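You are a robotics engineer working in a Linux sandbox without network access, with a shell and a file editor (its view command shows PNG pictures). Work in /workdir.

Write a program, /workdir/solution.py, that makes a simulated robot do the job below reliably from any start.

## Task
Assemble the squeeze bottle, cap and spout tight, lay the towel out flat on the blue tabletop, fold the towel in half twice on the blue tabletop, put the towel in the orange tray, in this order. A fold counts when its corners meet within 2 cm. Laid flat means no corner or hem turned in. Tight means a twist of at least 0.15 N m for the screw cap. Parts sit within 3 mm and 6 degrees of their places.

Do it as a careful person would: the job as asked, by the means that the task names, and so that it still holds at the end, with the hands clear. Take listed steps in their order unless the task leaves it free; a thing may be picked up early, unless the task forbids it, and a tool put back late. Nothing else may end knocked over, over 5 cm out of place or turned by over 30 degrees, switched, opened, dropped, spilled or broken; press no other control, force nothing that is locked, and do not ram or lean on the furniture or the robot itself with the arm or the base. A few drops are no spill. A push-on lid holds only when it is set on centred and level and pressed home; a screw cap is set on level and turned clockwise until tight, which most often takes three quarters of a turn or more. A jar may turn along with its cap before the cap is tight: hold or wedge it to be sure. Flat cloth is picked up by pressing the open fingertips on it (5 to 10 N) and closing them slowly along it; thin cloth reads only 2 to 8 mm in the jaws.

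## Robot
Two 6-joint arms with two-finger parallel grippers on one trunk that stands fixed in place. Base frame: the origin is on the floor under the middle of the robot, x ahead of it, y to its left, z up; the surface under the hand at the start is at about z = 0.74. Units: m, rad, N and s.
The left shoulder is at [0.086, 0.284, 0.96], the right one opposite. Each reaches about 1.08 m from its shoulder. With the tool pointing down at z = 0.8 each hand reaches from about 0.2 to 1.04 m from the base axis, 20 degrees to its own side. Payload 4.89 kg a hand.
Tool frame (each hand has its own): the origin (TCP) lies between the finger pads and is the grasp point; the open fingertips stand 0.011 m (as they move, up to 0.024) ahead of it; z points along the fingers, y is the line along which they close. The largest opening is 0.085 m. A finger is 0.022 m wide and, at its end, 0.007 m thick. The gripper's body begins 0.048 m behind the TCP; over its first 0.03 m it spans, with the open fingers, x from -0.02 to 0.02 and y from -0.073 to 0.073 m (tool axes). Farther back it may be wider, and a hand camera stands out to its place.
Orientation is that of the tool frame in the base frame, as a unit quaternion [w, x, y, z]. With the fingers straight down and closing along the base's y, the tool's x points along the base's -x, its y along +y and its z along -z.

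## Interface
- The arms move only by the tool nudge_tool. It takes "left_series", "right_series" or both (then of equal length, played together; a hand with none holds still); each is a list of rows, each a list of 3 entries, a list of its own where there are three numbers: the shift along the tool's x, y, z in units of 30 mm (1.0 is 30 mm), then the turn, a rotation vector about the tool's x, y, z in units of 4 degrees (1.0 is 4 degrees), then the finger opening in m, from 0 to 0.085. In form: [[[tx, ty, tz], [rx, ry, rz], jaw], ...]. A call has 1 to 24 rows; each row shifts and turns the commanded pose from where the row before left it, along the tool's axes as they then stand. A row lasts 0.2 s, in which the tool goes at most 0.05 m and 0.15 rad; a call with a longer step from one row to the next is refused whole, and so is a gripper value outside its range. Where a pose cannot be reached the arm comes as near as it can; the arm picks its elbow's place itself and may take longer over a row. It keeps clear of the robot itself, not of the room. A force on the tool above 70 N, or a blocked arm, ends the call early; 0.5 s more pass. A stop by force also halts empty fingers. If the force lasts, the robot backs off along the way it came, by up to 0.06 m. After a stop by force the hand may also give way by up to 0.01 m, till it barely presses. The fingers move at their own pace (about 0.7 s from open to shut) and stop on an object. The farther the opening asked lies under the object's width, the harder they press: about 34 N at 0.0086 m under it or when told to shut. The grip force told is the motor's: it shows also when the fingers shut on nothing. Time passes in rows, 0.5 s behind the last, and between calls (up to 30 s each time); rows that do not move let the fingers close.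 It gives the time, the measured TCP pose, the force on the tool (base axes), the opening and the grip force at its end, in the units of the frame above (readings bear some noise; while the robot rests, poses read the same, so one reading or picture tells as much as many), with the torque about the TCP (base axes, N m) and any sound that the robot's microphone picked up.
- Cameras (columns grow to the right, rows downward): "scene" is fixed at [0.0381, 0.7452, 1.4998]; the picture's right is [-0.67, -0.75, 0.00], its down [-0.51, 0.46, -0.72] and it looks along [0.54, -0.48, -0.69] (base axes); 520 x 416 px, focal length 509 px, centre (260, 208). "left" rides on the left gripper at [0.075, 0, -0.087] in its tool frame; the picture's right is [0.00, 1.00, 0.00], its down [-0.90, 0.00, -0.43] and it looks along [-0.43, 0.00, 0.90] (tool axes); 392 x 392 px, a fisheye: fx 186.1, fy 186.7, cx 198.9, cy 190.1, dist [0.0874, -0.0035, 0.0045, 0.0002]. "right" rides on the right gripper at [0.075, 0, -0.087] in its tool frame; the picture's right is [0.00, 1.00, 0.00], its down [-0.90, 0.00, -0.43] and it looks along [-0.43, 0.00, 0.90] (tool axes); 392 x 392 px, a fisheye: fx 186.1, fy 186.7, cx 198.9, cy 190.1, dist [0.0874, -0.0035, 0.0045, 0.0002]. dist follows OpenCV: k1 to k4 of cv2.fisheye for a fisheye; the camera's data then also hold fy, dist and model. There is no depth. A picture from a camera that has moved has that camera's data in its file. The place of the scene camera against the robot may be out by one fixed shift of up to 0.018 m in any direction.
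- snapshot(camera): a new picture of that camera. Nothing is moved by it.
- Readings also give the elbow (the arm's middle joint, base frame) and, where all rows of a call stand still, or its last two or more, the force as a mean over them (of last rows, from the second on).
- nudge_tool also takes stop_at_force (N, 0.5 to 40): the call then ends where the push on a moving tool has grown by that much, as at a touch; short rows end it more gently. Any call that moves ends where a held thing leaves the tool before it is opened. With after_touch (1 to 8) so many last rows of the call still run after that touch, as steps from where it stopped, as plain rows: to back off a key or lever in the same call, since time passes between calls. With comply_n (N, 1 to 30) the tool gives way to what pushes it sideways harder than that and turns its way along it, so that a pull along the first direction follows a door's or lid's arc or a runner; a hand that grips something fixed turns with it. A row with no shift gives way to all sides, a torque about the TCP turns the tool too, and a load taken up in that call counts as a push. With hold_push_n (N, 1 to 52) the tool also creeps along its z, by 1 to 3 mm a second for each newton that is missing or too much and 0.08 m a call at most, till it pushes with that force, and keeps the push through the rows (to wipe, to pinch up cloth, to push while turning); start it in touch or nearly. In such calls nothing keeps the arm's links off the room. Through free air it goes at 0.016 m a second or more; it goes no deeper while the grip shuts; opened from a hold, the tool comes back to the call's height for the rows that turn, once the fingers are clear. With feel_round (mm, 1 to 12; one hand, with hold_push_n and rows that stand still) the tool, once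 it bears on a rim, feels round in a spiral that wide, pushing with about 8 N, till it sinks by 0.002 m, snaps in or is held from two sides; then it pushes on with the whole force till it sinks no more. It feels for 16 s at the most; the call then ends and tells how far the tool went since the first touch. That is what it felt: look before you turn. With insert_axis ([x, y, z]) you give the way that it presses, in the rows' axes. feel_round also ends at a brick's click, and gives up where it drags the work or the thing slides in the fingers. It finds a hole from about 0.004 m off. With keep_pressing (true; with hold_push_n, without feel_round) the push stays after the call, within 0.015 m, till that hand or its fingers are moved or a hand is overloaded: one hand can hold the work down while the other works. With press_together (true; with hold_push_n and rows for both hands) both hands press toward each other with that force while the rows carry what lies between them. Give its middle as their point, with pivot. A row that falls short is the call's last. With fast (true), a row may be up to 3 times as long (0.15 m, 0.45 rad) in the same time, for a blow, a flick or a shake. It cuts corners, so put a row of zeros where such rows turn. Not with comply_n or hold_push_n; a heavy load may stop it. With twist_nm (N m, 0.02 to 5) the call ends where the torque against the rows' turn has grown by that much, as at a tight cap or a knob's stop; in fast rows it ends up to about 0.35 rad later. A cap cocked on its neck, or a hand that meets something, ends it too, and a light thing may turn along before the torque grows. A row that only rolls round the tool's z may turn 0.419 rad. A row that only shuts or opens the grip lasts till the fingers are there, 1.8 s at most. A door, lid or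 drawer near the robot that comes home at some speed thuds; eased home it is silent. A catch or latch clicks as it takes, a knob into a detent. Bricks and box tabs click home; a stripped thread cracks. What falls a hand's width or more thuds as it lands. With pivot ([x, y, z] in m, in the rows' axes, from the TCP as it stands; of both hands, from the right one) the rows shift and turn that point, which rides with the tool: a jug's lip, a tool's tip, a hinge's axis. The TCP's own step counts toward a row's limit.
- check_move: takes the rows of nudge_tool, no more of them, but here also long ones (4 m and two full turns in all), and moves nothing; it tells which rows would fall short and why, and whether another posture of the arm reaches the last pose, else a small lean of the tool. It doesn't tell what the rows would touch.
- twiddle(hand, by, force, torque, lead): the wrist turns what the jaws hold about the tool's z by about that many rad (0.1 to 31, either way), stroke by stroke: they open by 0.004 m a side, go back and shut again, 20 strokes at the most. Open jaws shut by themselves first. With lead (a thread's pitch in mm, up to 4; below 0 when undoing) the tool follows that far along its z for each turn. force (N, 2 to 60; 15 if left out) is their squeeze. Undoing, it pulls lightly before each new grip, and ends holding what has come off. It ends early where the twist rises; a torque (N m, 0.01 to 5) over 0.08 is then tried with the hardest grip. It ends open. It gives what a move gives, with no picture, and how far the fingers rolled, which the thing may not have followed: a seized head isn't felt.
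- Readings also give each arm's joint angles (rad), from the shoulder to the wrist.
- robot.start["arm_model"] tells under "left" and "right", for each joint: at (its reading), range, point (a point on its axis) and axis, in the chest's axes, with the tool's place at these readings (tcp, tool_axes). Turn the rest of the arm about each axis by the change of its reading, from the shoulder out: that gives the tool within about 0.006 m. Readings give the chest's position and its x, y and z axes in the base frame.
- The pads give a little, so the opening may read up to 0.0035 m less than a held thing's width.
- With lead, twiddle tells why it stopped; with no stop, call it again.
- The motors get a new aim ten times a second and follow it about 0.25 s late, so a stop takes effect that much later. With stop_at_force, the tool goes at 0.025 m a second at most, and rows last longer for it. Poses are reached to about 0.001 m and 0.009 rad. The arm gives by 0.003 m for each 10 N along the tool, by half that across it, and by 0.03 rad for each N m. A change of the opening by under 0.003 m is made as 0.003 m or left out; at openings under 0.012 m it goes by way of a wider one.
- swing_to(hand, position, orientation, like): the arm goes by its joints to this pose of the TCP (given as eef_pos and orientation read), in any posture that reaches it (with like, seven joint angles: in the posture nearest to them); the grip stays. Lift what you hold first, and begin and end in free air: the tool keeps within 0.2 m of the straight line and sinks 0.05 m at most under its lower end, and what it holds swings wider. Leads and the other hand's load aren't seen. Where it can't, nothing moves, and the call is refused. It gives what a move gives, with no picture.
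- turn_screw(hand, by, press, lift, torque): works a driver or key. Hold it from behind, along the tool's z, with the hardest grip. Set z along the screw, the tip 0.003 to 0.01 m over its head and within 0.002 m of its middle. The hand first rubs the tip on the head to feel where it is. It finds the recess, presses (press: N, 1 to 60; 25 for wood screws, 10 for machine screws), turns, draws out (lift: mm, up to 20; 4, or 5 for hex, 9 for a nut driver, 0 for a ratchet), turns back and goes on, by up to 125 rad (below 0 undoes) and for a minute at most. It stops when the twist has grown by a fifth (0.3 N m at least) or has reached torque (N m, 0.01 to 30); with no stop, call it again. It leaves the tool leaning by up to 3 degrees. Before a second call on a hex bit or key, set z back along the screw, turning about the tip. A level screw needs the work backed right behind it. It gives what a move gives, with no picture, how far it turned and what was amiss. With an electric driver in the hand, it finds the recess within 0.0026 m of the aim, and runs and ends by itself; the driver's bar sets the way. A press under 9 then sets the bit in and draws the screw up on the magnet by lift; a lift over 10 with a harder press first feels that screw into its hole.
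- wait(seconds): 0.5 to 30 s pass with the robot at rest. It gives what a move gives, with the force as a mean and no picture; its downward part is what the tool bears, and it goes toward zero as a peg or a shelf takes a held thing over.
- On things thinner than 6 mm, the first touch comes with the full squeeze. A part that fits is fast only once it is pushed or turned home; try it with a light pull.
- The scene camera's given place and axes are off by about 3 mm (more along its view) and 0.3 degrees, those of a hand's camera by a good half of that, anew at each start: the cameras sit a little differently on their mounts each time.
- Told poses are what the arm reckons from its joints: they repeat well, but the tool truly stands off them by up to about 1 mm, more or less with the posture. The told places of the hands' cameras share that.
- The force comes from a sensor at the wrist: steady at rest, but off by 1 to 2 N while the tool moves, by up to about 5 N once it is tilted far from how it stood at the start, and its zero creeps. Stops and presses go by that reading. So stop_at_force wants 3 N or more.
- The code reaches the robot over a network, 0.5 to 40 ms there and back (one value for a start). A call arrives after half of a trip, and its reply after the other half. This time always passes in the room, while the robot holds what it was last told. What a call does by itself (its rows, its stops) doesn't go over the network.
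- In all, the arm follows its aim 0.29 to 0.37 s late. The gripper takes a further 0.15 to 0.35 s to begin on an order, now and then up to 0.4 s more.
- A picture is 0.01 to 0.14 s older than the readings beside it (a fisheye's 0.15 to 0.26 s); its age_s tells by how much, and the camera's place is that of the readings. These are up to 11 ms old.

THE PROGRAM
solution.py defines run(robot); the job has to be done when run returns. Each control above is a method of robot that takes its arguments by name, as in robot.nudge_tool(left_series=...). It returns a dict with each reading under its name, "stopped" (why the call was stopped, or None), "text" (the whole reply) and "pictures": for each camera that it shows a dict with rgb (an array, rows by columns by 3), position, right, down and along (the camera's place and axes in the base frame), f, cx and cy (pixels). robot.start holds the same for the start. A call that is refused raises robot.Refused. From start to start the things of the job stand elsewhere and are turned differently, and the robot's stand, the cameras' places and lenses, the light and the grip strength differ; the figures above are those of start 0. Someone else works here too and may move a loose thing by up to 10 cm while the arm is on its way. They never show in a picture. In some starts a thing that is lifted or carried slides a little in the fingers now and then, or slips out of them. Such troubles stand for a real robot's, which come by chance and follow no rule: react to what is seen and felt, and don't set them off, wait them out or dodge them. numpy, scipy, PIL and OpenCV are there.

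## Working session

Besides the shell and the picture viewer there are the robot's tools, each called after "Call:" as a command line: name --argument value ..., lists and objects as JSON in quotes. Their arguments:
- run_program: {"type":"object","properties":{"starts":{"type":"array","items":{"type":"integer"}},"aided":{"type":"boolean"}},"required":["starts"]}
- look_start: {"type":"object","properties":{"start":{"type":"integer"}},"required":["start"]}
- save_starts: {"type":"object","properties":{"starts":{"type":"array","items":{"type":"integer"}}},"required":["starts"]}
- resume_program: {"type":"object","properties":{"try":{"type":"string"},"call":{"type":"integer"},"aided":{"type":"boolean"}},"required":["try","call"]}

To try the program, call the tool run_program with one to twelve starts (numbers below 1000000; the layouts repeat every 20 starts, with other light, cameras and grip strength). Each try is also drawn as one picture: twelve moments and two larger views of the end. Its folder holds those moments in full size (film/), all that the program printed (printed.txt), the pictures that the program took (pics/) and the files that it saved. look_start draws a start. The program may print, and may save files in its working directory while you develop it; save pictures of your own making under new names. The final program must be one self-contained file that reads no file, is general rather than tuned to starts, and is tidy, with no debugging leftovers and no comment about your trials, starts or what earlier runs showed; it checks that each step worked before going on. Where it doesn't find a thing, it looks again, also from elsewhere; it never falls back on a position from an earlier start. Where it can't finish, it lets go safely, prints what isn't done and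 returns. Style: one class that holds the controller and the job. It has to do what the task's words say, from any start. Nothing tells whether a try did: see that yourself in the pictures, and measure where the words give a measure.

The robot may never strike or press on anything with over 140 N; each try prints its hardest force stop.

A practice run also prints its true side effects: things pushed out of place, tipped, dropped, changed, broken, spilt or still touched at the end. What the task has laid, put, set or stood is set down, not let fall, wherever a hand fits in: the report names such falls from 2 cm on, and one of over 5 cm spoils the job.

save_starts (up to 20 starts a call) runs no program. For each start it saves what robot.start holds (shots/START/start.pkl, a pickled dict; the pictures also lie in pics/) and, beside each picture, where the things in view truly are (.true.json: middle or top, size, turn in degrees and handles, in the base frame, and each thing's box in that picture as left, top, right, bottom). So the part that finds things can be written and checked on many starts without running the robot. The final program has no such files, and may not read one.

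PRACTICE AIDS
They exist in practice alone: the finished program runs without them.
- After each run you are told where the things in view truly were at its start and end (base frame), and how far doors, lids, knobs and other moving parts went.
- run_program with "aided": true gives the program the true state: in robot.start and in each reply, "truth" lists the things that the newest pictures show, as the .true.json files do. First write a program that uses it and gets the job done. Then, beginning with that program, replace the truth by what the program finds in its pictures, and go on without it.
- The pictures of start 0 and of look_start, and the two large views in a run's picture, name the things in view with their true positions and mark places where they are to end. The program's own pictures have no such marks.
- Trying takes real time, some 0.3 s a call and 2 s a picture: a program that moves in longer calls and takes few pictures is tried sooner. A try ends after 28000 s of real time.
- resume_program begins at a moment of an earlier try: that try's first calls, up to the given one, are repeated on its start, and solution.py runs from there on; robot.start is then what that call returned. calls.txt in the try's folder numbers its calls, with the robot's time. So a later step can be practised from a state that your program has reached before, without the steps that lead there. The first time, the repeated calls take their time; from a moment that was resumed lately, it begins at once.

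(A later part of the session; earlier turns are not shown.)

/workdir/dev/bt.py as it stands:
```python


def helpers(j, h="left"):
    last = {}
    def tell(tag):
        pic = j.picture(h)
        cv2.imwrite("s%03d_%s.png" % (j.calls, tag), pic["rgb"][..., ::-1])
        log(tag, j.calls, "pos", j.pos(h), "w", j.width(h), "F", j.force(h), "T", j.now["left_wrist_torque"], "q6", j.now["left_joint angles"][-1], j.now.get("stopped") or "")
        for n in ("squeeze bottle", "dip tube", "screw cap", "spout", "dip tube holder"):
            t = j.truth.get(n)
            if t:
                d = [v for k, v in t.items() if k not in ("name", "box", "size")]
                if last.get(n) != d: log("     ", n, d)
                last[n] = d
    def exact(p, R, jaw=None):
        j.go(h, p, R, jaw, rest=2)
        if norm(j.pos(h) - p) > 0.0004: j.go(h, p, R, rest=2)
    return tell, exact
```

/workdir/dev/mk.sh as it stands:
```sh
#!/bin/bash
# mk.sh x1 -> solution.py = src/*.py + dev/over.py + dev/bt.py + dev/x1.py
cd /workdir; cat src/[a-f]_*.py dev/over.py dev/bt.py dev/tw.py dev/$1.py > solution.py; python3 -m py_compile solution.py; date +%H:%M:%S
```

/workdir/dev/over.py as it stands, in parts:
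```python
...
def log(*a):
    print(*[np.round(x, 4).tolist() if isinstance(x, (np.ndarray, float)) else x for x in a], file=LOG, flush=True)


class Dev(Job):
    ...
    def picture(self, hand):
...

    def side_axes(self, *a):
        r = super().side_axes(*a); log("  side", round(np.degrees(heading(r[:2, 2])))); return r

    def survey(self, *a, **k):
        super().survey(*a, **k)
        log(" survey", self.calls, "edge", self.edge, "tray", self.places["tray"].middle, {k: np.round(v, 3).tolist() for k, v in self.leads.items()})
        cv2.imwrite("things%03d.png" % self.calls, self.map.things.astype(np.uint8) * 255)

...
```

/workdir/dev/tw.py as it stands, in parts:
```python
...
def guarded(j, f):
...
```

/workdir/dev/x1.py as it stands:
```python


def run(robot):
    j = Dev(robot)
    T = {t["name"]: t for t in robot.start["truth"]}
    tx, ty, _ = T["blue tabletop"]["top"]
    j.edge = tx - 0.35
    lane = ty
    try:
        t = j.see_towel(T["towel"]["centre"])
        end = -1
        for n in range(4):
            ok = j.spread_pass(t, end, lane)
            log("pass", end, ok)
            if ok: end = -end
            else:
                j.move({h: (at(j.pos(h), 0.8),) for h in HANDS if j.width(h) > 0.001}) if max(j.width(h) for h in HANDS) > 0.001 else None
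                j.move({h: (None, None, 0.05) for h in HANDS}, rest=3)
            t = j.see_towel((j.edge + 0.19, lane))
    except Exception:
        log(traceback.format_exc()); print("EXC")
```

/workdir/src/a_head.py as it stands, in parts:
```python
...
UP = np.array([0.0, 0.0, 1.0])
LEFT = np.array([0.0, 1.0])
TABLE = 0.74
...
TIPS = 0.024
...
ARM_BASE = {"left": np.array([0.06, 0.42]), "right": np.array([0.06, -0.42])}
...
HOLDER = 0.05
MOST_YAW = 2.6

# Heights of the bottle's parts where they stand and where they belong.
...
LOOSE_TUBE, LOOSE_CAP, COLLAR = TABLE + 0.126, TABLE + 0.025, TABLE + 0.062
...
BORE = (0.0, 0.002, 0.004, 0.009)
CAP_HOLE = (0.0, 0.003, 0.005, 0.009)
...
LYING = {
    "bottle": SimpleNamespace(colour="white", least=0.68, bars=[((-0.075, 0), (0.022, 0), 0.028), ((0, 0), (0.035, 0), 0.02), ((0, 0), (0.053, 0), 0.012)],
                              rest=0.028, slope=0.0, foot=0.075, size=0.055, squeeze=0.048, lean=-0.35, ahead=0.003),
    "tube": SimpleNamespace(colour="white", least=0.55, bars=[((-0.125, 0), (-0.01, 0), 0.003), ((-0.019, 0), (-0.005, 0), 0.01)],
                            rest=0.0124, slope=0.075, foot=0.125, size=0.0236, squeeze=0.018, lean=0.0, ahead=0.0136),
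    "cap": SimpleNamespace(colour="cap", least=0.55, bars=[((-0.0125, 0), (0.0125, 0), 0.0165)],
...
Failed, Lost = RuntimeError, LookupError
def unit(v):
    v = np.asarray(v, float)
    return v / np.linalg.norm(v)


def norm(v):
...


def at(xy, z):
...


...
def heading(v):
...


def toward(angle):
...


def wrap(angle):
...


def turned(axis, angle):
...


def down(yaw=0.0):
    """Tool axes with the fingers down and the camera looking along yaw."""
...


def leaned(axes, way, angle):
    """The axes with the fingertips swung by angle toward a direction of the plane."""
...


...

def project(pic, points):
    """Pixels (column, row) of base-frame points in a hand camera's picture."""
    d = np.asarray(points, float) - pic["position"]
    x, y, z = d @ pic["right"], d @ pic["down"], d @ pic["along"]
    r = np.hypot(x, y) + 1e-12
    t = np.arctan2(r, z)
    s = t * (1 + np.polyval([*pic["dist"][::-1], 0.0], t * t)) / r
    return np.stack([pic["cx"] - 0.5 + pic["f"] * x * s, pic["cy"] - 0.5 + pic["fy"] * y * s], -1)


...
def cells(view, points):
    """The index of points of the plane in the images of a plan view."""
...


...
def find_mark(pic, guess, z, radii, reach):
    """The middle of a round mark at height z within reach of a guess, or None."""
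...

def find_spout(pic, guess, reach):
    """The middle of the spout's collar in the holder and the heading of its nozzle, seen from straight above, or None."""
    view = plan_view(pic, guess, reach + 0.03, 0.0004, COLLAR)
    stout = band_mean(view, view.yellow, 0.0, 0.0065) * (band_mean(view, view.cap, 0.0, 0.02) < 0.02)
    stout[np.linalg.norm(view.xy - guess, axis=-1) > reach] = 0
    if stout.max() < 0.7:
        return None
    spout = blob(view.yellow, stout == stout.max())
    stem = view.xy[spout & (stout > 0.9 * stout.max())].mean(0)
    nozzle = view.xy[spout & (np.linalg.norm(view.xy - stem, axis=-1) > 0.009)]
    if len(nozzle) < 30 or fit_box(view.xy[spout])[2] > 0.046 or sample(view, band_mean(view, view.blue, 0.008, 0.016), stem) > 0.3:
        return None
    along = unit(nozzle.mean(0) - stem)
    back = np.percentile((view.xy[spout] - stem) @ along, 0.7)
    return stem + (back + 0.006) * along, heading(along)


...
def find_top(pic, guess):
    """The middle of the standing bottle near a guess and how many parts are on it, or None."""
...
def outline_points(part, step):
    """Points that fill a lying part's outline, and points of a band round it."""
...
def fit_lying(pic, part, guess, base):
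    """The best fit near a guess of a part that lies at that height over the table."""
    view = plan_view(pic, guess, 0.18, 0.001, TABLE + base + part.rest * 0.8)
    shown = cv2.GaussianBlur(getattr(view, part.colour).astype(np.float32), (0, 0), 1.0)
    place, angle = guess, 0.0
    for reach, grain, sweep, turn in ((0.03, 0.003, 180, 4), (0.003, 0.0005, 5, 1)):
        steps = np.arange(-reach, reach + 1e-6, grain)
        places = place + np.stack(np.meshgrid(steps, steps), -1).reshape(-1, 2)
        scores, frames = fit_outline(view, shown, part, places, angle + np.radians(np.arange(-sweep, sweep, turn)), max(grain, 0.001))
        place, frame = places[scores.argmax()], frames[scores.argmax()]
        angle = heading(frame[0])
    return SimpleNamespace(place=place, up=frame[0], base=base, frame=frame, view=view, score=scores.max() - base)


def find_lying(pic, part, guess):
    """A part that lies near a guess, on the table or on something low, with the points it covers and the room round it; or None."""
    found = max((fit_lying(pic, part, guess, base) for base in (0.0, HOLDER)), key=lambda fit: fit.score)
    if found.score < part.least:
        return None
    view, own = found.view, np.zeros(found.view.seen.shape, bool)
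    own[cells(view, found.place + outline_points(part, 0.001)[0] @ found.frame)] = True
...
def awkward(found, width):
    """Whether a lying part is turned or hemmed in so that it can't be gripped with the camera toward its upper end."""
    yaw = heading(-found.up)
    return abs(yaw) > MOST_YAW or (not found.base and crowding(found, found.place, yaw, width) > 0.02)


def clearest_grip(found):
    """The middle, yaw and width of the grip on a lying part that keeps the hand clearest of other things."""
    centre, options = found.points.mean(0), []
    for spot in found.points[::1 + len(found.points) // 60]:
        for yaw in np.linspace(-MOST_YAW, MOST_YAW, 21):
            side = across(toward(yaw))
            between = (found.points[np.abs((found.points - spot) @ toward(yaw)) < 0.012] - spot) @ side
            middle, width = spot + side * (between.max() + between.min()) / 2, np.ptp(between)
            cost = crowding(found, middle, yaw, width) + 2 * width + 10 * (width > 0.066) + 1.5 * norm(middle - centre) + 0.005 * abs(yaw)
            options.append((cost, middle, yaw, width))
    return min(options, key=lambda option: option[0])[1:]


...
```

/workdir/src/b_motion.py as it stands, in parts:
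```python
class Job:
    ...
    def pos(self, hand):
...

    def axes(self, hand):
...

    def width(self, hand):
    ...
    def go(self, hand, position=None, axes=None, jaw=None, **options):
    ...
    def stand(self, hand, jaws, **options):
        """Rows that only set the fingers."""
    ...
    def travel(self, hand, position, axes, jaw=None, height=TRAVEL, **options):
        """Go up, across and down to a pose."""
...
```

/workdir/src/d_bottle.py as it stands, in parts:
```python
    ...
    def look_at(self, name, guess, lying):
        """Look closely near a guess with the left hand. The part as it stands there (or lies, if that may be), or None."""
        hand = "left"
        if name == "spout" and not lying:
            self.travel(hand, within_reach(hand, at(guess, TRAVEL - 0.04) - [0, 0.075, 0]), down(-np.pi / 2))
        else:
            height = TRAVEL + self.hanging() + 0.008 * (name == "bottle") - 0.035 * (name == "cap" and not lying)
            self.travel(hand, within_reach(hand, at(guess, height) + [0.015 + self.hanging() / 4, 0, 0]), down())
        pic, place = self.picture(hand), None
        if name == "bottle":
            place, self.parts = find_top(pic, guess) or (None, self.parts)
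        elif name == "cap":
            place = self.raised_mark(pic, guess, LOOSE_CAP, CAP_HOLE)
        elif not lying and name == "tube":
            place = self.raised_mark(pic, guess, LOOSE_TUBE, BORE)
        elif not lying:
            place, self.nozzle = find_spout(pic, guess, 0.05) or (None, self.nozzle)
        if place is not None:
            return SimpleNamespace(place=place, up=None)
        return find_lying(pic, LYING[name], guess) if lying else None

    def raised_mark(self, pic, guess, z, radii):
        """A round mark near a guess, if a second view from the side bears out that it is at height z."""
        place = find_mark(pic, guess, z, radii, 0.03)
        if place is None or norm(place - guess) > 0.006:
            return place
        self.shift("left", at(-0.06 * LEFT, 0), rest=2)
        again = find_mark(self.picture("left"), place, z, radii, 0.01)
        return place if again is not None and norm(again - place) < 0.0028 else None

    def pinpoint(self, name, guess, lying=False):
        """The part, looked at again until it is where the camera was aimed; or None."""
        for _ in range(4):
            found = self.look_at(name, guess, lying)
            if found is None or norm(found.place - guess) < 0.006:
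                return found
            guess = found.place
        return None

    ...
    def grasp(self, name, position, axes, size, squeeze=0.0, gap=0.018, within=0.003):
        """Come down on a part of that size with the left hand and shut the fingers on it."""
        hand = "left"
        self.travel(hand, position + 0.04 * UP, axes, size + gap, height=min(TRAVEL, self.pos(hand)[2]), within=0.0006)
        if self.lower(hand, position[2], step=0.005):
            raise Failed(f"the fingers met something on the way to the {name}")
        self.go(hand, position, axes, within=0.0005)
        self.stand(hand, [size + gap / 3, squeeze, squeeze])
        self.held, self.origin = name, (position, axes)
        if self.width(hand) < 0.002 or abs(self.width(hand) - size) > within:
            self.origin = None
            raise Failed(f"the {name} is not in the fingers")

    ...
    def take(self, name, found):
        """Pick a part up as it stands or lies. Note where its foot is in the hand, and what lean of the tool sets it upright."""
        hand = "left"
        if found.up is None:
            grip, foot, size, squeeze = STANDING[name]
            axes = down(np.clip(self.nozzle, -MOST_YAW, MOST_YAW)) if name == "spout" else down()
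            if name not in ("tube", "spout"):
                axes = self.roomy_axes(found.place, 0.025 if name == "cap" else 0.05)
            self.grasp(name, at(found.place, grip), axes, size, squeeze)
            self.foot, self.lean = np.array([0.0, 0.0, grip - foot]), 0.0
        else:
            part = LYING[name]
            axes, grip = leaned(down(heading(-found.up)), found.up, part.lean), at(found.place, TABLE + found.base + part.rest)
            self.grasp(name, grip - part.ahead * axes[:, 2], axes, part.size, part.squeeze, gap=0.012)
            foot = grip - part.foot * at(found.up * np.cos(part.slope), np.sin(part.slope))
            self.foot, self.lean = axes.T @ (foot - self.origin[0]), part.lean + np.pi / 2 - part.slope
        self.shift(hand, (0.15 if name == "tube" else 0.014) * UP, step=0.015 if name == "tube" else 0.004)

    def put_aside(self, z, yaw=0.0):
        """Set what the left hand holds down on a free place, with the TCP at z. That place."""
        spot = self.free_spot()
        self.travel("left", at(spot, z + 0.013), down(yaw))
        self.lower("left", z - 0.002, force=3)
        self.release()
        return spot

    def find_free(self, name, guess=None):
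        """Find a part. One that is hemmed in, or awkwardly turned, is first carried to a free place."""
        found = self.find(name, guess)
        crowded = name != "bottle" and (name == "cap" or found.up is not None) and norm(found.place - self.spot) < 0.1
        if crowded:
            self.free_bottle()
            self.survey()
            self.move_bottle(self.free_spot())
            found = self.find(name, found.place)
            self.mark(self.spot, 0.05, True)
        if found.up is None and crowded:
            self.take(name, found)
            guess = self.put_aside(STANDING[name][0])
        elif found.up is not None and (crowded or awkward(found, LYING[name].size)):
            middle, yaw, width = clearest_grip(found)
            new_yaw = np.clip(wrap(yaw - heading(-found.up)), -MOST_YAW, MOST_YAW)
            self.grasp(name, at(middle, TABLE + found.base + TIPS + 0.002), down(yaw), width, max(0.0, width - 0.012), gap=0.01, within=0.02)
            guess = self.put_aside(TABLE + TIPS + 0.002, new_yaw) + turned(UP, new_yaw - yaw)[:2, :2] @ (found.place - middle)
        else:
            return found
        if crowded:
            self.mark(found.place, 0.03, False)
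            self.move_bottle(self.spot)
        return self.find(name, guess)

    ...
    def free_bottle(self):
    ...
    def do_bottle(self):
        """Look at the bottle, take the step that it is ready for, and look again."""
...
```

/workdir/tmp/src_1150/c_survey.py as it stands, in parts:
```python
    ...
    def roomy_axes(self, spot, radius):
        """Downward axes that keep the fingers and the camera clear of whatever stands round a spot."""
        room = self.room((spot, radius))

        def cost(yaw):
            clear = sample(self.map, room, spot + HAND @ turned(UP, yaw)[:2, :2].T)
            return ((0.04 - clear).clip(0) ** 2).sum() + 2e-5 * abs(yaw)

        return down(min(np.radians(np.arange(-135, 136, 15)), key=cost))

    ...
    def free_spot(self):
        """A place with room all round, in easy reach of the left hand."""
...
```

```bash
cd /workdir; awk '$1>=241 && $1<=266' runs/047_start17/trace.txt | cut -c1-260; echo;  awk '$1>=48 && $1<=57' runs/047_start9/trace.txt | cut -c1-360; grep -v survey runs/047_start9/log.txt | head -8 | cut -c1-200; python - <<'EOF'
import pickle, numpy as np, cv2
exec(open("src/a_head.py").read())
ims=[]
for f,name in (("runs/047_start9/p087.pkl","bottle"),("runs/047_start17/p241.pkl","spout"),("runs/047_start17/p259.pkl","spout")):
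    d=pickle.load(open(f,"rb")); pic=d["pic"]; g=d["pos"][:2]-[.015,0]
    for base in (0.0,.05):
        fit=fit_lying(pic,LYING[name],g,base); print(name,base,fit.score+base,fit.place)
        if base: continue
        v=fit.view; o=v.rgb[...,::-1].copy()
        o[getattr(v,LYING[name].colour)&(np.indices(o.shape[:2]).sum(0)%4==0)]=(0,0,255)
        band=outline_points(LYING[name],.001)[1]
        o[cells(v,fit.place+band@fit.frame)]=(0,255,0)
        ims.append(o)
cv2.imwrite("tmp/o.png",np.hstack(ims))
EOF
```

```text
242 nudge_tool t=468.9 {} | l [0.7957, 0.2593, 0.8058] F[-0.3, 0.1, 0.5] T[0.0, -0.02, -0.01] w0.0553 []
243 nudge_tool t=471.2 {'stop_at_force': 4} | l [0.7953, 0.2594, 0.7666] F[-0.2, 0.1, 0.4] T[-0.01, -0.01, 0.01] w0.0553 []
244 nudge_tool t=472.1 {} | l [0.7954, 0.2594, 0.7657] F[-0.3, -0.1, 0.4] T[0.01, -0.03, 0.0] w0.0553 []
245 wait t=473.1 {'seconds': 0.5} | l [0.7953, 0.2594, 0.7657] F[-0.3, -0.1, 0.4] T[0.03, -0.02, 0.0] w0.0553 | r [0.3999, -0.5202, 1.0399] F[0.0, -0.5, -0.5] T[0.05, 0.0, 0.02] w0.0847 []
246 nudge_tool t=474.2 {} | l [0.7964, 0.2603, 0.7656] F[0.1, -0.1, 0.0] T[0.02, 0.02, -0.01] w0.0553 []
247 nudge_tool t=480.7 {} | l [0.7963, 0.2603, 0.7657] F[-0.5, -0.3, 0.7] T[0.05, -0.02, -0.01] w0.0336 []
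248 nudge_tool t=486.2 {} | l [0.5912, 0.2707, 0.8169] F[0.1, -0.2, 0.2] T[0.04, 0.03, -0.01] w0.0333 []
249 nudge_tool t=487.3 {} | l [0.5913, 0.2705, 0.779] F[-0.4, -0.1, 0.2] T[0.02, -0.03, -0.01] w0.0333 []
250 nudge_tool t=489.0 {'stop_at_force': 3} | l [0.5915, 0.2707, 0.7641] F[-0.8, 0.0, 0.3] T[0.01, -0.07, 0.0] w0.0333 []
251 nudge_tool t=490.5 {} | l [0.5915, 0.2707, 0.7641] F[-0.5, -0.1, 0.3] T[0.01, -0.03, 0.0] w0.0493 []
252 nudge_tool t=491.6 {} | l [0.5915, 0.2707, 0.8139] F[-0.3, 0.0, -0.6] T[0.01, -0.02, -0.02] w0.0493 []
253 nudge_tool t=493.4 {} | l [0.5907, 0.2708, 0.9698] F[-0.3, -0.2, 0.1] T[0.03, -0.02, -0.02] w0.0493 []
254 nudge_tool t=497.5 {} | l [0.6073, 0.2645, 0.9702] F[-0.4, -0.1, 0.1] T[0.02, -0.04, -0.01] w0.0493 []
256 nudge_tool t=501.1 {} | l [0.816, 0.2668, 0.9703] F[-0.5, 0.1, 0.1] T[-0.02, -0.04, -0.01] w0.0493 []
258 nudge_tool t=503.3 {} | l [0.8037, 0.2454, 0.9704] F[-0.3, 0.1, 0.2] T[0.0, -0.02, -0.02] w0.0493 []
260 nudge_tool t=509.4 {} | l [0.789, 0.2458, 0.9378] F[-0.3, -0.5, 0.6] T[0.09, -0.04, -0.01] w0.0252 []
261 wait t=510.5 {'seconds': 0.5} | l [0.7887, 0.2458, 0.9378] F[-0.4, 0.0, 0.7] T[0.02, -0.05, 0.0] w0.0252 | r [0.3999, -0.5202, 1.0399] F[0.5, -0.6, -0.3] T[0.07, 0.08, 0.02] w0.0847 []
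262 nudge_tool t=512.1 {} | l [0.7891, 0.2461, 0.8051] F[-0.3, -0.1, 0.7] T[0.03, -0.03, 0.0] w0.0252 []
263 nudge_tool t=514.5 {'stop_at_force': 4} | l [0.7893, 0.246, 0.7712] F[0.0, 0.3, 1.5] T[0.01, -0.01, 0.0] w0.0252 ["stopped in row 8 (left hand): the force on the tool changed by as much as was asked; the commanded pose now lies on the row's line, as far al
264 nudge_tool t=516.0 {} | l [0.7894, 0.2461, 0.7717] F[-0.1, 0.9, 1.8] T[-0.02, -0.03, -0.01] w0.0413 []
265 nudge_tool t=517.1 {} | l [0.789, 0.2458, 0.8212] F[-0.6, 0.3, -0.3] T[-0.03, -0.06, -0.02] w0.0413 []
266 nudge_tool t=518.8 {} | l [0.7889, 0.2461, 0.9708] F[-0.4, -0.2, -0.4] T[0.04, -0.03, -0.02] w0.0413 []

49 nudge_tool t=83.9 {} | l [0.5257, 0.6855, 0.9778] F[0.7, -0.4, -0.1] T[0.08, 0.12, 0.01] w0.0853 []
51 nudge_tool t=89.2 {} | l [0.5357, 0.6859, 0.9786] F[-0.4, -0.3, 0.1] T[0.05, -0.05, 0.0] w0.0853 []
53 nudge_tool t=92.8 {} | l [0.5259, 0.6858, 0.9773] F[0.0, -0.1, 0.0] T[0.02, 0.03, 0.0] w0.0853 []
55 nudge_tool t=100.2 {} | l [0.5118, 0.6844, 0.9706] F[-0.9, -0.2, 0.1] T[0.08, -0.09, 0.05] w0.0673 ['left hand out of reach, approached as far as the arm can: row 22 (row 22: joint 6 at its end (1 is at the shoulder); short by 0.002 m and 0.105 rad)']
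56 wait t=101.2 {'seconds': 0.5} | l [0.5118, 0.6845, 0.9707] F[-0.9, -0.1, 0.1] T[0.05, -0.09, 0.05] w0.0673 | r [0.4005, -0.5211, 1.0404] F[-0.2, -0.5, -0.1] T[0.08, -0.02, -0.01] w0.0853 []
57 nudge_tool t=102.7 {} | l [0.5118, 0.6845, 0.9706] F[-0.8, -0.3, -0.1] T[0.09, -0.06, 0.04] w0.0832 []
 locate 12 bottle 0 err [-0.6, -0.2]
 locate 14 bottle 0 err [-0.6, -0.1]
DROP bottle 24
   24 mishap dropped on purpose
      32 squeeze bottle [0.51, 0.676, 0.768] tilt 90
 lying 50 bottle [0.5092, 0.6852] 44 base 0.05 score 0.7712 ([0.51, 0.676, 0.768], 90)
 lying 54 bottle [0.5092, 0.6852] 44 base 0.05 score 0.7762 ([0.51, 0.676, 0.768], 90)
   56 mishap a pose is out of reach
bottle 0.0 0.5663534 [0.5271 0.6883]
bottle 0.05 0.8239975 [0.5096 0.6853]
spout 0.0 0.61075306 [0.8023 0.2604]
spout 0.05 0.63059187 [0.7943 0.2589]
spout 0.0 0.5963102 [0.7892 0.2454]
spout 0.05 0.60879546 [0.7792 0.2459]
```

View /workdir/tmp/o.png

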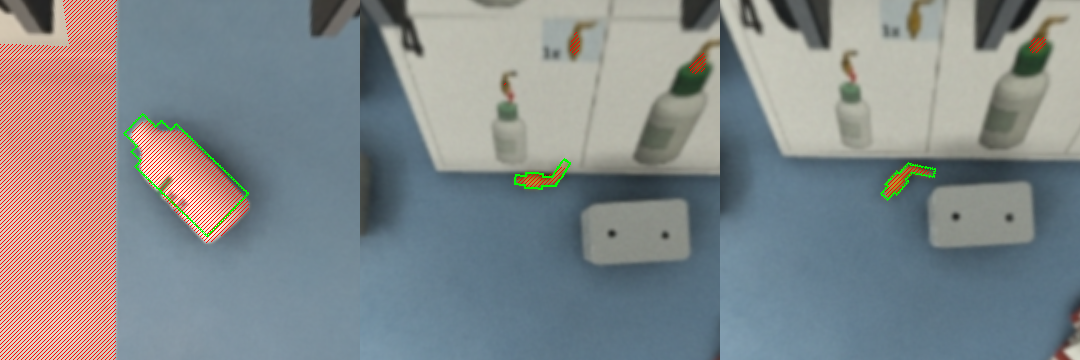

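```bash
cd /workdir; python - <<'EOF'
import pickle,glob
s=pickle.load(open(sorted(glob.glob("shots/*/start.pkl"))[0],"rb"))
for j in s["arm_model"]["left"]["joints"] if "joints" in s["arm_model"]["left"] else s["arm_model"]["left"].items(): print(j)
EOF
cat src/e_towel.py
```

```text
('at', [-0.18815, -0.13422, 0.0, 1.84062, 1.70746, 1.57149, -0.18867])
('range', [[-2.96706, 2.96706], [-1.65806, 1.95477], [0.0, 0.0], [0.03491, 2.86234], [-1.15192, 4.76475], [-2.96706, 2.96706], [-3.05433, 3.05433]])
('point', [[0.06, 0.42, 0.0], [0.0858, 0.2844, 0.0], [0.0858, 0.2844, 0.0], [0.0054, 0.4025, 0.4212], [0.387, 0.4751, 0.3682], [0.4107, 0.3504, 0.3682], [0.5091, 0.3691, 0.2683]])
('axis', [[0.0, 0.0, -1.0], [-0.187, 0.9824, 0.0], [0.0, 0.0, 0.0], [-0.187, 0.9824, 0.0], [0.187, -0.9824, 0.0], [0.9824, 0.187, 0.0012], [-0.0011, -0.0009, 1.0]])
('slides', [False, False, False, False, False, False, False])
('tcp', [0.5092, 0.3693, 0.1263])
('tool_axes', [[-1.0, 0.0006, -0.0011], [0.0006, 1.0, 0.0009], [0.0011, 0.0009, -1.0]])

    # ---- seeing the towel ----

    def look_down(self, centre):
        """A picture from high above a place, taken with the nearer hand while the other is parked."""
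        hand, other = ("right", "left") if centre[1] < self.lane() + 0.15 else ("left", "right")
        self.rise(TABLE + 0.17)
        self.move({hand: (within_reach(hand, at(centre, TABLE + 0.28) + [0.075, 0, 0]), down(), OPEN), other: self.parked(other)}, rest=1)
        return self.picture(hand)

    def see_towel(self, centre):
        """The towel's shape as seen from above a place, or None if it isn't near there."""
        view = plan_view(self.look_down(centre), centre, 0.40, 0.001)
        depth = view.xy[..., 0] - self.edge
        pale = view.seen & (depth > 0.003) & (depth < 0.45) & (view.warm > 0.19) & (view.green < 0.5) & ~grown(view.orange, 4)
        tray = behind(view, self.places["tray"])
        pale &= ~tray | hull(opened(tray & pale & (view.warm < 0.6) & (view.light > 0), 5))
        if "holder" in self.places:
            pale &= ~behind(view, self.places["holder"])
        mask = filled(blob(opened(pale, 4), opened(view.red, 5) & ~grown(view.orange, 15)))
        return measure_towel(view, mask) if mask.sum() > 5000 else None

    def find_towel(self, expected):
        """See the towel from above its middle, wherever it lies."""
        for centre in (expected, self.in_lane(0.18), self.places["tray"].middle, self.in_lane(0.18) + 0.3 * LEFT):
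            towel = self.see_towel(centre)
            if towel is not None and (abs(towel.middle - centre) > [0.13, 0.1]).any():
                towel = self.see_towel(towel.middle)
            if towel is not None:
                return towel
        raise Failed("the towel is not in sight")

    def folds_in(self, towel):
        """0 for a towel that lies flat, 1 and 2 for one that is neatly folded so often, else None."""
        if towel.fill < 0.93 or towel.blunt > 0.02 or towel.rim[:, 0].min() < self.edge + 0.012:
            return None
        if towel.depth > TOWEL_SHORT - 0.006 and hem_lies_out(towel, -1) and hem_lies_out(towel, 1):
            return 0
        if abs(towel.depth - TOWEL_SHORT / 2 - 0.004) < 0.009 and hem_lies_out(towel, -1):
            return 1
        if abs(towel.depth - TOWEL_LONG / 2 - 0.009) < 0.012 and abs(towel.breadth - TOWEL_SHORT / 2 - 0.006) < 0.013:
            return 2
        return None

    def note(self, *a):
        pass

    # ---- handling cloth ----

    def pair(self, middle, left, half, height, pitch=0.0):
        """A station with the hands side by side along left, shutting across it, the fingertips at that height.

        The cameras stand outward, hands that are close together lean apart, and pitch swings the fingertips back.
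        """
        lean = np.clip(2.3 * (0.12 - half), 0.0, 0.25)
        axes = {h: leaned(leaned(down(heading(-SIDE[h] * left)), -SIDE[h] * left, lean), across(left), pitch) for h in HANDS}
        return {h: (at(middle + SIDE[h] * half * left, TABLE + height) - TIPS * r[:, 2], r) for h, r in axes.items()}

    def between(self, right, left):
        """A station with the fingertips on the table at two spots."""
        return self.pair((left + right) / 2, unit(left - right), norm(left - right) / 2, 0.0)

    def in_lane(self, depth):
        return np.array([self.edge + depth, self.lane()])

    def half_span(self):
        tips = [self.pos(h) + TIPS * self.axes(h)[:, 2] for h in HANDS]
        return norm(tips[0] - tips[1]) / 2

    def press(self, station, opening):
        """Bring the fingertips down on the cloth at a station that has them on the table."""
        self.move({h: (at(p, max(self.pos(h)[2], TABLE + 0.1)), r, opening) for h, (p, r) in station.items()},
                  {h: (p + 0.025 * UP,) for h, (p, r) in station.items()}, rest=1, within=0.002)
        self.move({h: (p + 0.004 * UP, r) for h, (p, r) in station.items()}, step=0.005, stop_at_force=5)

    def pinch(self, station, opening, push, least=0.001):
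        """Press the open fingers on the cloth and shut them along it: narrow and light for the top layer, wide for two.

        A hand that catches too little smooths it back and tries harder.
        """
        self.press(station, opening)
        hands, jaws = list(station), [opening] * 5
        for harder in (0, 4, 8):
            jaws += [*np.arange(jaws[-1], 0.001, -0.005), 0, 0, 0]
            for part in (jaws[:-16], jaws[-16:]) if len(jaws) > 24 else (jaws,):
                self.play({h: [[[0, 0, 0], [0, 0, 0], float(w)] for w in part] for h in hands}, hold_push_n=push + harder)
            self.note("pinched", [self.width(h) for h in station])
            hands = [h for h in station if self.width(h) < least]
            if not hands:
                return
            opening += 0.005
            jaws = [*np.arange(0.015, opening, 0.005), opening, opening, opening]
        raise Failed("the towel is not in the fingers")

    def scoop(self, hand, spot, inward):
        """Pin all layers at a spot with one finger, and sweep their edge against it with the other, which is tilted down to the table."""
        opening, axes = 0.042, leaned(down(heading(across(inward))), inward, 0.17)
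        self.press({hand: (at(spot - inward * opening / 2, TABLE + 0.002) - TIPS * axes[:, 2], axes)}, opening)
        sense = np.sign(axes[:2, 1] @ inward)
        gaps = [*[opening] * 4, *np.repeat(np.arange(opening, 0.0115, -0.005), 2), 0.005, 0.005, 0.005]
        self.play({hand: [[[0, float(sense * (old - new) / 2 / 0.03), 0], [0, 0, 0], float(new if new > 0.01 else 0.0)]
                          for old, new in zip([opening] + gaps, gaps)]}, hold_push_n=8)
        self.note("scooped", self.width(hand))
        self.go(hand, self.pos(hand) + 0.02 * UP + at(0.01 * inward, 0), step=0.01, rest=2)
        self.note("lifted", self.width(hand))
        self.expect_cloth([hand], 0.0035)

    def expect_cloth(self, hands, least=0.001):
        if any(self.width(h) < least for h in hands):
            raise Failed("the towel is not in the fingers")

    def let_go(self, hands, outward, opening=0.045):
        """Open the fingers away from the cloth's body and lift them off."""
        start = {h: self.pos(h) for h in hands}
        self.move(*[{h: (start[h] + at(outward, 0) * w / 2, None, w) for h in hands} for w in (0.014, 0.024, 0.034, opening)], rest=3)
        self.move({h: (self.pos(h) + 0.08 * UP,) for h in hands}, step=0.02)

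    def lay(self, half, path, step=0.014):
        """Lay down what hangs from both hands along a path of (depth, aside, height, pitch) in the lane."""
        stations = [self.pair(self.in_lane(depth) + aside * LEFT, LEFT, half, height, pitch) for depth, aside, height, pitch in path]
        self.move(stations[0], step=0.025, rest=4)
        self.expect_cloth(HANDS)
        self.move(*stations[1:], step=step)
        self.let_go(HANDS, (np.sign(path[-1][0] - path[0][0]), 0), 0.03 if path[-1][3] else 0.045)

    def set_down(self):
        """Put whatever cloth is held up down in the lane and open the hands."""
        holding = [h for h in HANDS if 0.001 < self.width(h) < 0.02 and self.pos(h)[2] > TABLE + 0.06]
        idle = [h for h in HANDS if h not in holding]
        if idle:
            self.move({h: (None, None, max(0.05, self.jaw[h])) for h in idle}, rest=1, within=1)
            self.rise(TABLE + 0.17, idle)
        if len(holding) == 2:
            half = self.half_span()
            self.move(self.pair(self.in_lane(0.10), LEFT, half, 0.2), self.pair(self.in_lane(0.28), LEFT, half, 0.012), step=0.02)
        elif holding:
            hand, side = holding[0], SIDE[holding[0]] * LEFT
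            self.move({idle[0]: self.parked(idle[0]), hand: (within_reach(hand, at(self.pos(hand), TABLE + 0.33)),)}, step=0.03)
            self.move({hand: (at(self.in_lane(0.2) - 0.08 * side, TABLE + 0.33), down(heading(-side)))},
                      {hand: (at(self.in_lane(0.2) + 0.19 * side, TABLE + TIPS + 0.012),)}, step=0.02)
        if holding:
            self.let_go(holding, (0, 0))

    # ---- laying the towel out ----

    def spread(self, towel):
        """One step toward a towel that lies flat in the lane."""
        in_tray = inside(self.places["tray"], towel.view.xy[towel.mask]).mean()
        far = max(towel.corners[1, s][0] for s in (-1, 1)) - self.edge
        if in_tray > 0.03 or abs(towel.rim[:, 1] - self.lane()).max() > 0.34:
            return self.fetch(towel)
        if hem_lies_out(towel, 1) and towel.spread > 0.72 and far < TOWEL_SHORT - 0.015:
            return self.slide(towel)
        end, loose = -self.held_end, None
        pieces = [p for p in stripe_pieces(towel) if min(p.right[0], p.left[0]) > self.edge + 0.03 and self.misses < 2]
        whole = sorted((p for p in pieces if p.length > TOWEL_LONG - 0.016), key=lambda p: p.end != end)
        if whole or (pieces and self.slack < -0.015):
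            piece = (whole or pieces)[0]
            end, station = piece.end, self.between(piece.right, piece.left)
        else:
            loose = self.doubled if self.short_passes > 1 else None
            station = self.choose_spots(towel, end, loose)
        if station is None:
            return self.fetch(towel)
        self.note("hang", end, bool(whole), loose)
        half = self.hang(station, 0.35 if loose else 0.30)
        self.slack, self.passes = TOWEL_LONG / 2 - INSET - half, self.passes + 1
        self.note("slack", self.slack)
        if loose:
            self.last_loose, self.short_passes = loose, 0
            path = sideways_path(end, SIDE[loose], self.slack)
        else:
            self.short_passes = self.short_passes + 1 if self.slack > 0.012 and towel.spread > 0.6 else 0
            self.doubled = max(HANDS, key=lambda h: self.width(h) - 0.003 * (h == self.last_loose) - 0.0002 * SIDE[h])
            end *= -1 if self.passes % 7 == 6 else 1
            path = hem_path(end, overhang=bool(whole) and towel.spread > 0.75)
        self.held_end = end
        self.lay(min(half, TOWEL_LONG / 2 - INSET + 0.005), path, step=0.02)

    def fetch(self, towel):
        """Bring a towel that lies astray into the lane with one hand."""
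        inmost = cv2.distanceTransform(towel.mask.astype(np.uint8), cv2.DIST_L2, 5) * towel.view.cell
        points = towel.view.xy[inmost >= min(0.03, inmost.max())]
        spot = points[np.linalg.norm(points - self.in_lane(0.2), axis=1).argmin()]
        hand = "left" if spot[1] > self.lane() else "right"
        self.move({h: self.parked(h) for h in HANDS})
        self.pinch({hand: (at(spot, TABLE + TIPS), down())}, 0.035, 3)
        self.shift(hand, 0.1 * UP)
        self.set_down()

    def choose_spots(self, towel, end, loose):
        """A station on two spots toward the near (-1) or far (1) end, clear of the corners and well inside the loose side."""
        view = towel.view
        usable = view.xy[..., 0] > self.edge + 0.04
        stripes, body = towel.stripes & ~grown(~view.red, 9), ~grown(~towel.mask, 51 + 10 * ((self.passes + self.misses) % 3))
        for area, ahead in ((stripes, end), (body, end), (body, 0), (towel.mask, 0))[self.misses % 4 > 1:]:
            points = view.xy[area & usable]
            if not len(points):
                continue
            ways = {"right": (ahead, -0.8 - 0.4 * np.sin(2.0 * (self.passes + self.misses))), "left": (0.6 * ahead, 1.0)}
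            ends = {h: farthest(points, ways[h]) for h in HANDS}
            span = norm(ends["left"] - ends["right"])
            insets = {h: np.clip(span - 0.22, 0.025, 0.11) if h == loose else np.clip((span - 0.14) / 2, 0.005, 0.025) for h in HANDS}
            points = points[np.all([np.linalg.norm(points - ends[h], axis=1) > insets[h] for h in HANDS], axis=0)]
            if not len(points):
                continue
            spots = {h: farthest(points, ways[h], 0.01) for h in HANDS}
            apart = spots["left"] - spots["right"]
            if apart[1] < 0.115:
                continue
            station = self.between(spots["right"], spots["left"])
            for h in HANDS if area is stripes else ():
                along = fit_line(view.xy[towel.stripes & (np.linalg.norm(view.xy - spots[h], axis=-1) < 0.028)])[1]
                limit = min(0.8, 6 * (norm(apart) - 0.115))
                twist = np.clip(wrap(2 * (heading(along) - heading(apart))) / 2, -limit, limit)
                station[h] = station[h][0], turned(UP, twist) @ station[h][1]
            return station
        return None

    def hang(self, station, height):
        """Lift the towel by two spots and pull them taut. Half the distance between them."""
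        self.misses += 1
        self.pinch(station, 0.035, 3)
        self.misses = 0
        middle = self.in_lane(0.2)
        self.move({h: (self.pos(h) + 0.05 * UP,) for h in HANDS}, self.pair(middle, LEFT, self.half_span() - 0.005, height), step=0.03, rest=1)
        self.move(self.pair(middle, LEFT, TOWEL_LONG / 2 + 0.01, height), step=0.003, stop_at_force=3)
        return self.half_span() - 0.002

    def slide(self, towel):
        """Press shut fingers on the far corners and draw the towel away from the edge, which unrolls what trails."""
        c = towel.corners
        along = unit(c[1, 1] - c[1, -1])
        station = self.between(*[c[1, s] + 0.03 * across(along) - s * 0.016 * along for s in (-1, 1)])
        half = norm(station["left"][0] - station["right"][0]) / 2 + 0.002
        goal = self.pair(self.in_lane(TOWEL_SHORT + 0.008), LEFT, half, 0.0)
        self.note("slide")
        self.press(station, 0.0)
        self.play({h: [[[0, 0, 0], [0, 0, 0], 0.0]] * 4 for h in HANDS}, hold_push_n=4)
        ways = {h: self.axes(h).T @ at(goal[h][0] - station[h][0], 0) for h in HANDS}
        count = int(np.clip(max(map(norm, ways.values())) / 0.006, 1, 24))
        self.play({h: [[(ways[h] / count / 0.03).tolist(), [0, 0, 0], 0.0]] * count for h in HANDS}, hold_push_n=4)
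        self.move({h: (self.pos(h) + 0.05 * UP,) for h in HANDS}, step=0.02)

    # ---- folding and stowing ----

    def fold_lengthwise(self, towel):
        """Lift the towel along its middle so that the halves hang together, and lay them down."""
        c = towel.corners
        right, left = ((c[-1, s] + c[1, s]) / 2 for s in (-1, 1))
        middle, along, half = (left + right) / 2, unit(left - right), norm(left - right) / 2 - 0.012
        self.passes = 0
        self.pinch(self.pair(middle, along, half, 0.0), 0.04, 7)
        length = TOWEL_SHORT / 2 - 0.018
        self.move(self.pair(middle, along, half, length + 0.03), step=0.015)
        self.lay(half + 0.001, trailing_path(0.03, 0.225, length))

    def fold_across(self, towel):
        """Lift the strip across its middle, turn it a quarter in the air and draw it onto the table over the front edge.

        The fingers end pitched back, since a sharp bend at their tips would leave the lower half short.
        """
        half, length = 0.059, TOWEL_LONG / 2 - 0.02
        for sense in (1, -1):
            middle = np.mean(list(towel.corners.values()), axis=0) + 0.005 * towel.far + sense * 0.003 * towel.left
            angle = np.pi / 2 - sense * (np.pi / 2 - max(0.02, np.arctan2(sense * towel.far[1], towel.far[0])))
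            lines = [np.array([np.cos(a), np.sin(a)]) for a in np.linspace(angle, np.pi / 2, 7)]
            approach = [self.pair(middle, LEFT, 0.2, 0.15), self.pair(middle, lines[0], 0.1, 0.12)]
            grip = self.pair(middle, lines[0], half, 0.0)
            turn = [self.pair(p, line, half, length + 0.04) for p, line in zip(np.linspace(middle, self.in_lane(0.04), 7), lines)]
            if self.can_reach(*approach, grip, *turn):
                break
        self.note("sense", sense)
        self.move(*approach)
        try:
            self.pinch(grip, 0.048, 9, least=0.003)
        except Failed:
            self.let_go(HANDS, (0, 0))
            self.move(*approach[::-1])
            raise
        self.move(*turn, step=0.015, turn=0.08)
        self.lay(half, [(-0.07, 0, length + 0.04, 0), (-0.07, 0, 0.10, 0), (0.03, 0, 0.09, 0.1), (0.15, 0, 0.045, 0.5), (0.245, 0, 0.016, 0.62)])

    def put_in_tray(self, towel):
        """Take the folded towel by the middle of its last crease and draw it over the table's edge and the rim into the tray."""
        hand, tray, c = "right", self.places["tray"], towel.corners
        inward = across(unit(c[1, 1] - c[1, -1]))
        spot = (c[1, 1] + c[1, -1]) / 2 + 0.028 * inward
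        self.scoop(hand, spot, inward)
        axes = down(heading(across(-tray.axis)))
        edge = min(-0.18, (self.edge - tray.middle[0]) / tray.axis[0])
        path = [(edge - 0.07, 0.25), (edge - 0.07, 0.08), (edge + 0.02, 0.045), (-0.175, 0.085), (-0.13, 0.085), (-0.07, 0.05), (0.06, 0.04), (0.083, 0.018)]
        stations = [{hand: (at(tray.middle + along * tray.axis, TABLE + TIPS + height), axes)} for along, height in path]
        self.move({hand: (at(spot + 0.10 * inward, TABLE + TIPS + 0.185),)}, {hand: (at(spot + 0.12 * inward, TABLE + TIPS + 0.25),)},
                  stations[0], step=0.018, rest=3)
        self.expect_cloth([hand])
        self.move(*stations[1:], step=0.012)
        self.let_go([hand], tray.axis, 0.04)

    def do_towel(self):
        """Look, take the step that the towel is ready for, and look again; start over where a fold is not neat."""
        reached, expected = None, self.in_lane(0.22)
        for attempt in range(45):
            towel = self.find_towel(expected)
            folds, expected = self.folds_in(towel), self.in_lane(0.18)
            if folds and (reached is None or folds > reached + 1):
                folds = None
            reached = folds
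            self.note("folds", folds, towel.depth, towel.breadth, towel.fill, towel.blunt)
            self.done[1:] = [folds is not None, folds == 2, folds == 2 and bool(inside(self.places["tray"], towel.rim).all())]
            if all(self.done[1:]):
                return
            try:
                if folds is None:
                    self.spread(towel)
                elif folds == 0:
                    self.fold_lengthwise(towel)
                elif folds == 1:
                    self.fold_across(towel)
                else:
                    self.locate_tray()
                    self.put_in_tray(towel)
                    expected = self.places["tray"].middle
            except Failed as error:
                self.note("mishap", error)
                self.set_down()
        raise Failed("the towel does not come right")
```

```bash
cd /workdir; python - <<'EOF'
p='src/a_head.py'; s=open(p).read()
s=s.replace("MOST_YAW = 2.6\n","")
s=s.replace('''def project(pic, points):''','''def wrist_yaw(place, yaw):
    """The nearest yaw that the left wrist can take over a place."""
    arm = heading(place[:2] - ARM_BASE["left"]) + 0.27
    return float(np.clip(yaw, max(arm - 2.7, -2.7), min(arm + 2.7, 2.7)))


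def project(pic, points):''')
s=s.replace('''def find_spout(pic, guess, reach):''','''def find_raised(pics, guess, z, radii):
    """The middle of a round mark near a guess, if two views bear out that it is at height z."""
    first, second = (find_mark(pic, guess, z, radii, 0.03) for pic in pics)
    return None if first is None or second is None or norm(second - first) > 0.0028 else first


def find_spout(pic, guess, reach):''')
s=s.replace('''    return SimpleNamespace(place=place, up=frame[0], base=base, frame=frame, view=view, score=scores.max() - base)


def find_lying(pic, part, guess):
    """A part that lies near a guess, on the table or on something low, with the points it covers and the room round it; or None."""
    found = max((fit_lying(pic, part, guess, base) for base in (0.0, HOLDER)), key=lambda fit: fit.score)
    if found.score < part.least:
        return None
''','''    return SimpleNamespace(place=place, up=frame[0], base=base, frame=frame, view=view, score=scores.max())


def find_lying(pics, part, guess):
    """A part that two views show near a guess, on the table or on something low, with the points it covers and the room round it; or None."""
    found = fit_lying(pics[0], part, guess, 0.0)
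    shift, way = fit_lying(pics[1], part, found.place, 0.0).place - found.place, pics[0]["position"] - pics[1]["position"]
    base = shift @ unit(way[:2]) * (found.view.eye[2] - TABLE) / norm(way[:2] + shift)
    if base > 0.02 > part.rest:
        found = fit_lying(pics[0], part, found.place, base)
    if found.score < part.least or base > HOLDER + 0.02:
        return None
''')
s=s.replace('''    return abs(yaw) > MOST_YAW or (not''','''    return wrist_yaw(found.place, yaw) != yaw or (not''')
s=s.replace('''def clearest_grip(found):
    """The middle, yaw and width of the grip on a lying part that keeps the hand clearest of other things."""''','''def clearest_grip(found):
    """The middle, yaw and width of a grip on a lying part that keeps the hand clear of other things; not the same each time."""''')
s=s.replace('''np.linspace(-MOST_YAW, MOST_YAW, 21):''','''np.linspace(wrist_yaw(spot, -np.pi), wrist_yaw(spot, np.pi), 21):''')
s=s.replace('''+ 2 * width + 10 * (width > 0.066) + 1.5 * norm(middle - centre) + 0.005 * abs(yaw)
            options.append((cost, middle, yaw, width))''','''+ 2 * width + 10 * (width > 0.068) + 1.5 * norm(middle - centre) + 0.005 * abs(yaw)
            options.append((cost + np.random.uniform(0, 0.03), middle, yaw, width))''')
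s=s.replace('''least=0.68, bars=[((-0.075, 0), (0.022, 0), 0.028), ((0, 0), (0.035, 0), 0.02), ((0, 0), (0.053, 0), 0.012)]''',
 '''least=0.68, bars=[((-0.079, 0), (0.025, 0), 0.032), ((0, 0), (0.038, 0), 0.023), ((0, 0), (0.057, 0), 0.015)]''')
open(p,'w').write(s)

p='src/c_survey.py'; s=open(p).read()
s=s.replace('''return down(min(np.radians(np.arange(-135, 136, 15)), key=cost))''','''return down(min((wrist_yaw(spot, yaw) for yaw in np.radians(np.arange(-135, 136, 15))), key=cost))''')
open(p,'w').write(s)

p='src/d_bottle.py'; s=open(p).read()
old=s[s.index("        pic, place = self.picture(hand), None"):s.index("    def pinpoint")]
new='''        pics, place = [self.picture(hand)], None
        if lying or name in ("tube", "cap"):
            self.shift(hand, at(-0.06 * LEFT, 0), rest=2)
            pics.append(self.picture(hand))
        if name == "bottle":
            place, self.parts = find_top(pics[0], guess) or (None, self.parts)
        elif name == "cap":
            place = find_raised(pics, guess, LOOSE_CAP, CAP_HOLE)
        elif not lying and name == "tube":
            place = find_raised(pics, guess, LOOSE_TUBE, BORE)
        elif not lying:
            place, self.nozzle = find_spout(pics[0], guess, 0.05) or (None, self.nozzle)
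        if place is not None:
            return SimpleNamespace(place=place, up=None)
        return find_lying(pics, LYING[name], guess) if lying else None

'''
s=s.replace(old,new)
s=s.replace('''if self.width(hand) < 0.002 or abs''','''if self.width(hand) < squeeze + 0.0015 or abs''')
s=s.replace('''down(np.clip(self.nozzle, -MOST_YAW, MOST_YAW))''','''down(wrist_yaw(found.place, self.nozzle))''')
s=s.replace('''self.travel("left", at(spot, z + 0.013), down(yaw))''','''self.travel("left", at(spot, z + 0.013), down(wrist_yaw(spot, yaw)))''')
s=s.replace('''            new_yaw = np.clip(wrap(yaw - heading(-found.up)), -MOST_YAW, MOST_YAW)
            self.grasp(name, at(middle, TABLE + found.base + TIPS + 0.002), down(yaw), width, max(0.0, width - 0.012), gap=0.01, within=0.02)
            guess = self.put_aside(TABLE + TIPS + 0.002, new_yaw) + turned(UP, new_yaw - yaw)[:2, :2] @ (found.place - middle)
''','''            squeeze = np.clip(width - 0.012, 0.0, LYING[name].squeeze)
            self.grasp(name, at(middle, TABLE + found.base + TIPS + 0.002), down(yaw), width, squeeze, gap=0.01, within=1)
            spot = self.put_aside(TABLE + TIPS + 0.002, wrap(yaw - heading(-found.up)))
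            guess = spot + (self.axes("left") @ down(yaw).T)[:2, :2] @ (found.place - middle)
''')
open(p,'w').write(s)
p='dev/over.py'; s=open(p).read()
s=s[:s.index("    def raised_mark")]+s[s.index("    def side_axes"):]
open(p,'w').write(s)
EOF
grep -n MOST_YAW src/*.py; python - <<'EOF'
import pickle, numpy as np, cv2, glob
exec(open("src/a_head.py").read())
for f in sorted(glob.glob("runs/047_start9/p*.pkl")+glob.glob("runs/045_start*/p*.pkl")):
    d=pickle.load(open(f,"rb")); t=d["truth"].get("squeeze bottle")
    if not t or t["tilt"]<80 or d["pos"][2]>1.0 or d["hand"]!="left": continue
    g=d["pos"][:2]-[.015,0]
    if norm(g-t["centre"][:2])>.04: continue
    fit=fit_lying(d["pic"],LYING["bottle"],g,0); print(f,round(fit.score,2),(fit.place-.011*fit.up-t["centre"][:2]).round(4),np.degrees(heading(fit.up)).round())
    if "p1" in f: break
EOF
```

```text
runs/047_start9/p042.pkl 0.88 [0.0029 0.0013] 43.0
runs/047_start9/p046.pkl 0.86 [ 0.0003 -0.0001] 43.0
runs/047_start9/p048.pkl 0.86 [ 0.0011 -0.0004] 43.0
runs/047_start9/p050.pkl 0.87 [ 0.0017 -0.    ] 43.0
runs/047_start9/p052.pkl 0.86 [ 0.0012 -0.0001] 43.0
runs/047_start9/p054.pkl 0.87 [ 0.0014 -0.0002] 43.0
runs/047_start9/p073.pkl 0.89 [0.003  0.0015] 43.0
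runs/047_start9/p079.pkl 0.88 [0.0028 0.0019] 43.0
runs/047_start9/p081.pkl 0.87 [ 0.002  -0.0001] 43.0
runs/047_start9/p085.pkl 0.88 [0.003  0.0019] 43.0
runs/047_start9/p087.pkl 0.87 [0.0021 0.0003] 43.0
runs/047_start9/p108.pkl 0.83 [ 0.0004 -0.0015] 43.0
```

```bash
cd /workdir; cat > dev/z3.py <<'EOF'


class Stop(Exception):
    pass


class D2(Dev):
    """Drops one part on purpose, once, after it has been lifted."""
    cap = 520

    def call(self, name, **a):
        if self.now["time"] - self.robot.start["time"] > self.cap: raise Stop("cap")
        return super().call(name, **a)

    def fit_cap(self):
        super().fit_cap()
        if self.victims.pop("loose", None): self.tight = False

    def take(self, name, found):
        super().take(name, found)
        how = self.victims.pop(name, None)
        if how:
            p = self.pos("left")
            self.go("left", at(p, {"tube": 1.03, "bottle": 0.97}.get(name, 0.96)))
            if how == "near":
                self.free_bottle()
                spot = self.spot + [0.0, -0.065]
                self.go("left", at(spot + [0, -0.08], self.pos("left")[2]), down(np.pi / 2))
                self.go("left", at(spot + [0, -0.08], {"cap": .78, "spout": .79, "tube": .89}[name]))
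                self.go("left", at(spot, self.pos("left")[2]))
            else:
                spot = self.free_spot() if name == "bottle" else (p[:2] + self.spot) / 2 + [0.02, -0.04]
                self.go("left", at(spot, self.pos("left")[2]), down())
                if name == "bottle":
                    self.go("left", at(spot, 0.88), leaned(down(0.8), toward(0.8 - np.pi), 0.9))
            self.stand("left", [0.05] * 3)
            self.call("wait", seconds=2)
            log("DROP", name, self.calls)
            raise Failed("dropped on purpose")


def run(robot):
    j = D2(robot)
    T = {t["name"]: t for t in robot.start["truth"]}
    j.victims = VICTIMS.get(round(T["squeeze bottle"]["yaw"]), {})
    def f():
        j.survey()
        j.do_bottle()
        log("END", j.now["time"], j.done, j.tight, [(n, j.truth[n]["centre"], j.truth[n]["tilt"]) for n in ("squeeze bottle", "dip tube", "screw cap", "spout")])
    guarded(j, f)


VICTIMS = {-37: {"cap": "near"}, -96: {"spout": "near"}, 119: {"loose": 1}, 81: {"bottle": "far"}, -126: {"spout": "far"}, -83: {"spout": "far"}}
EOF
sh dev/mk.sh z3
```

```text
12:02:46
```

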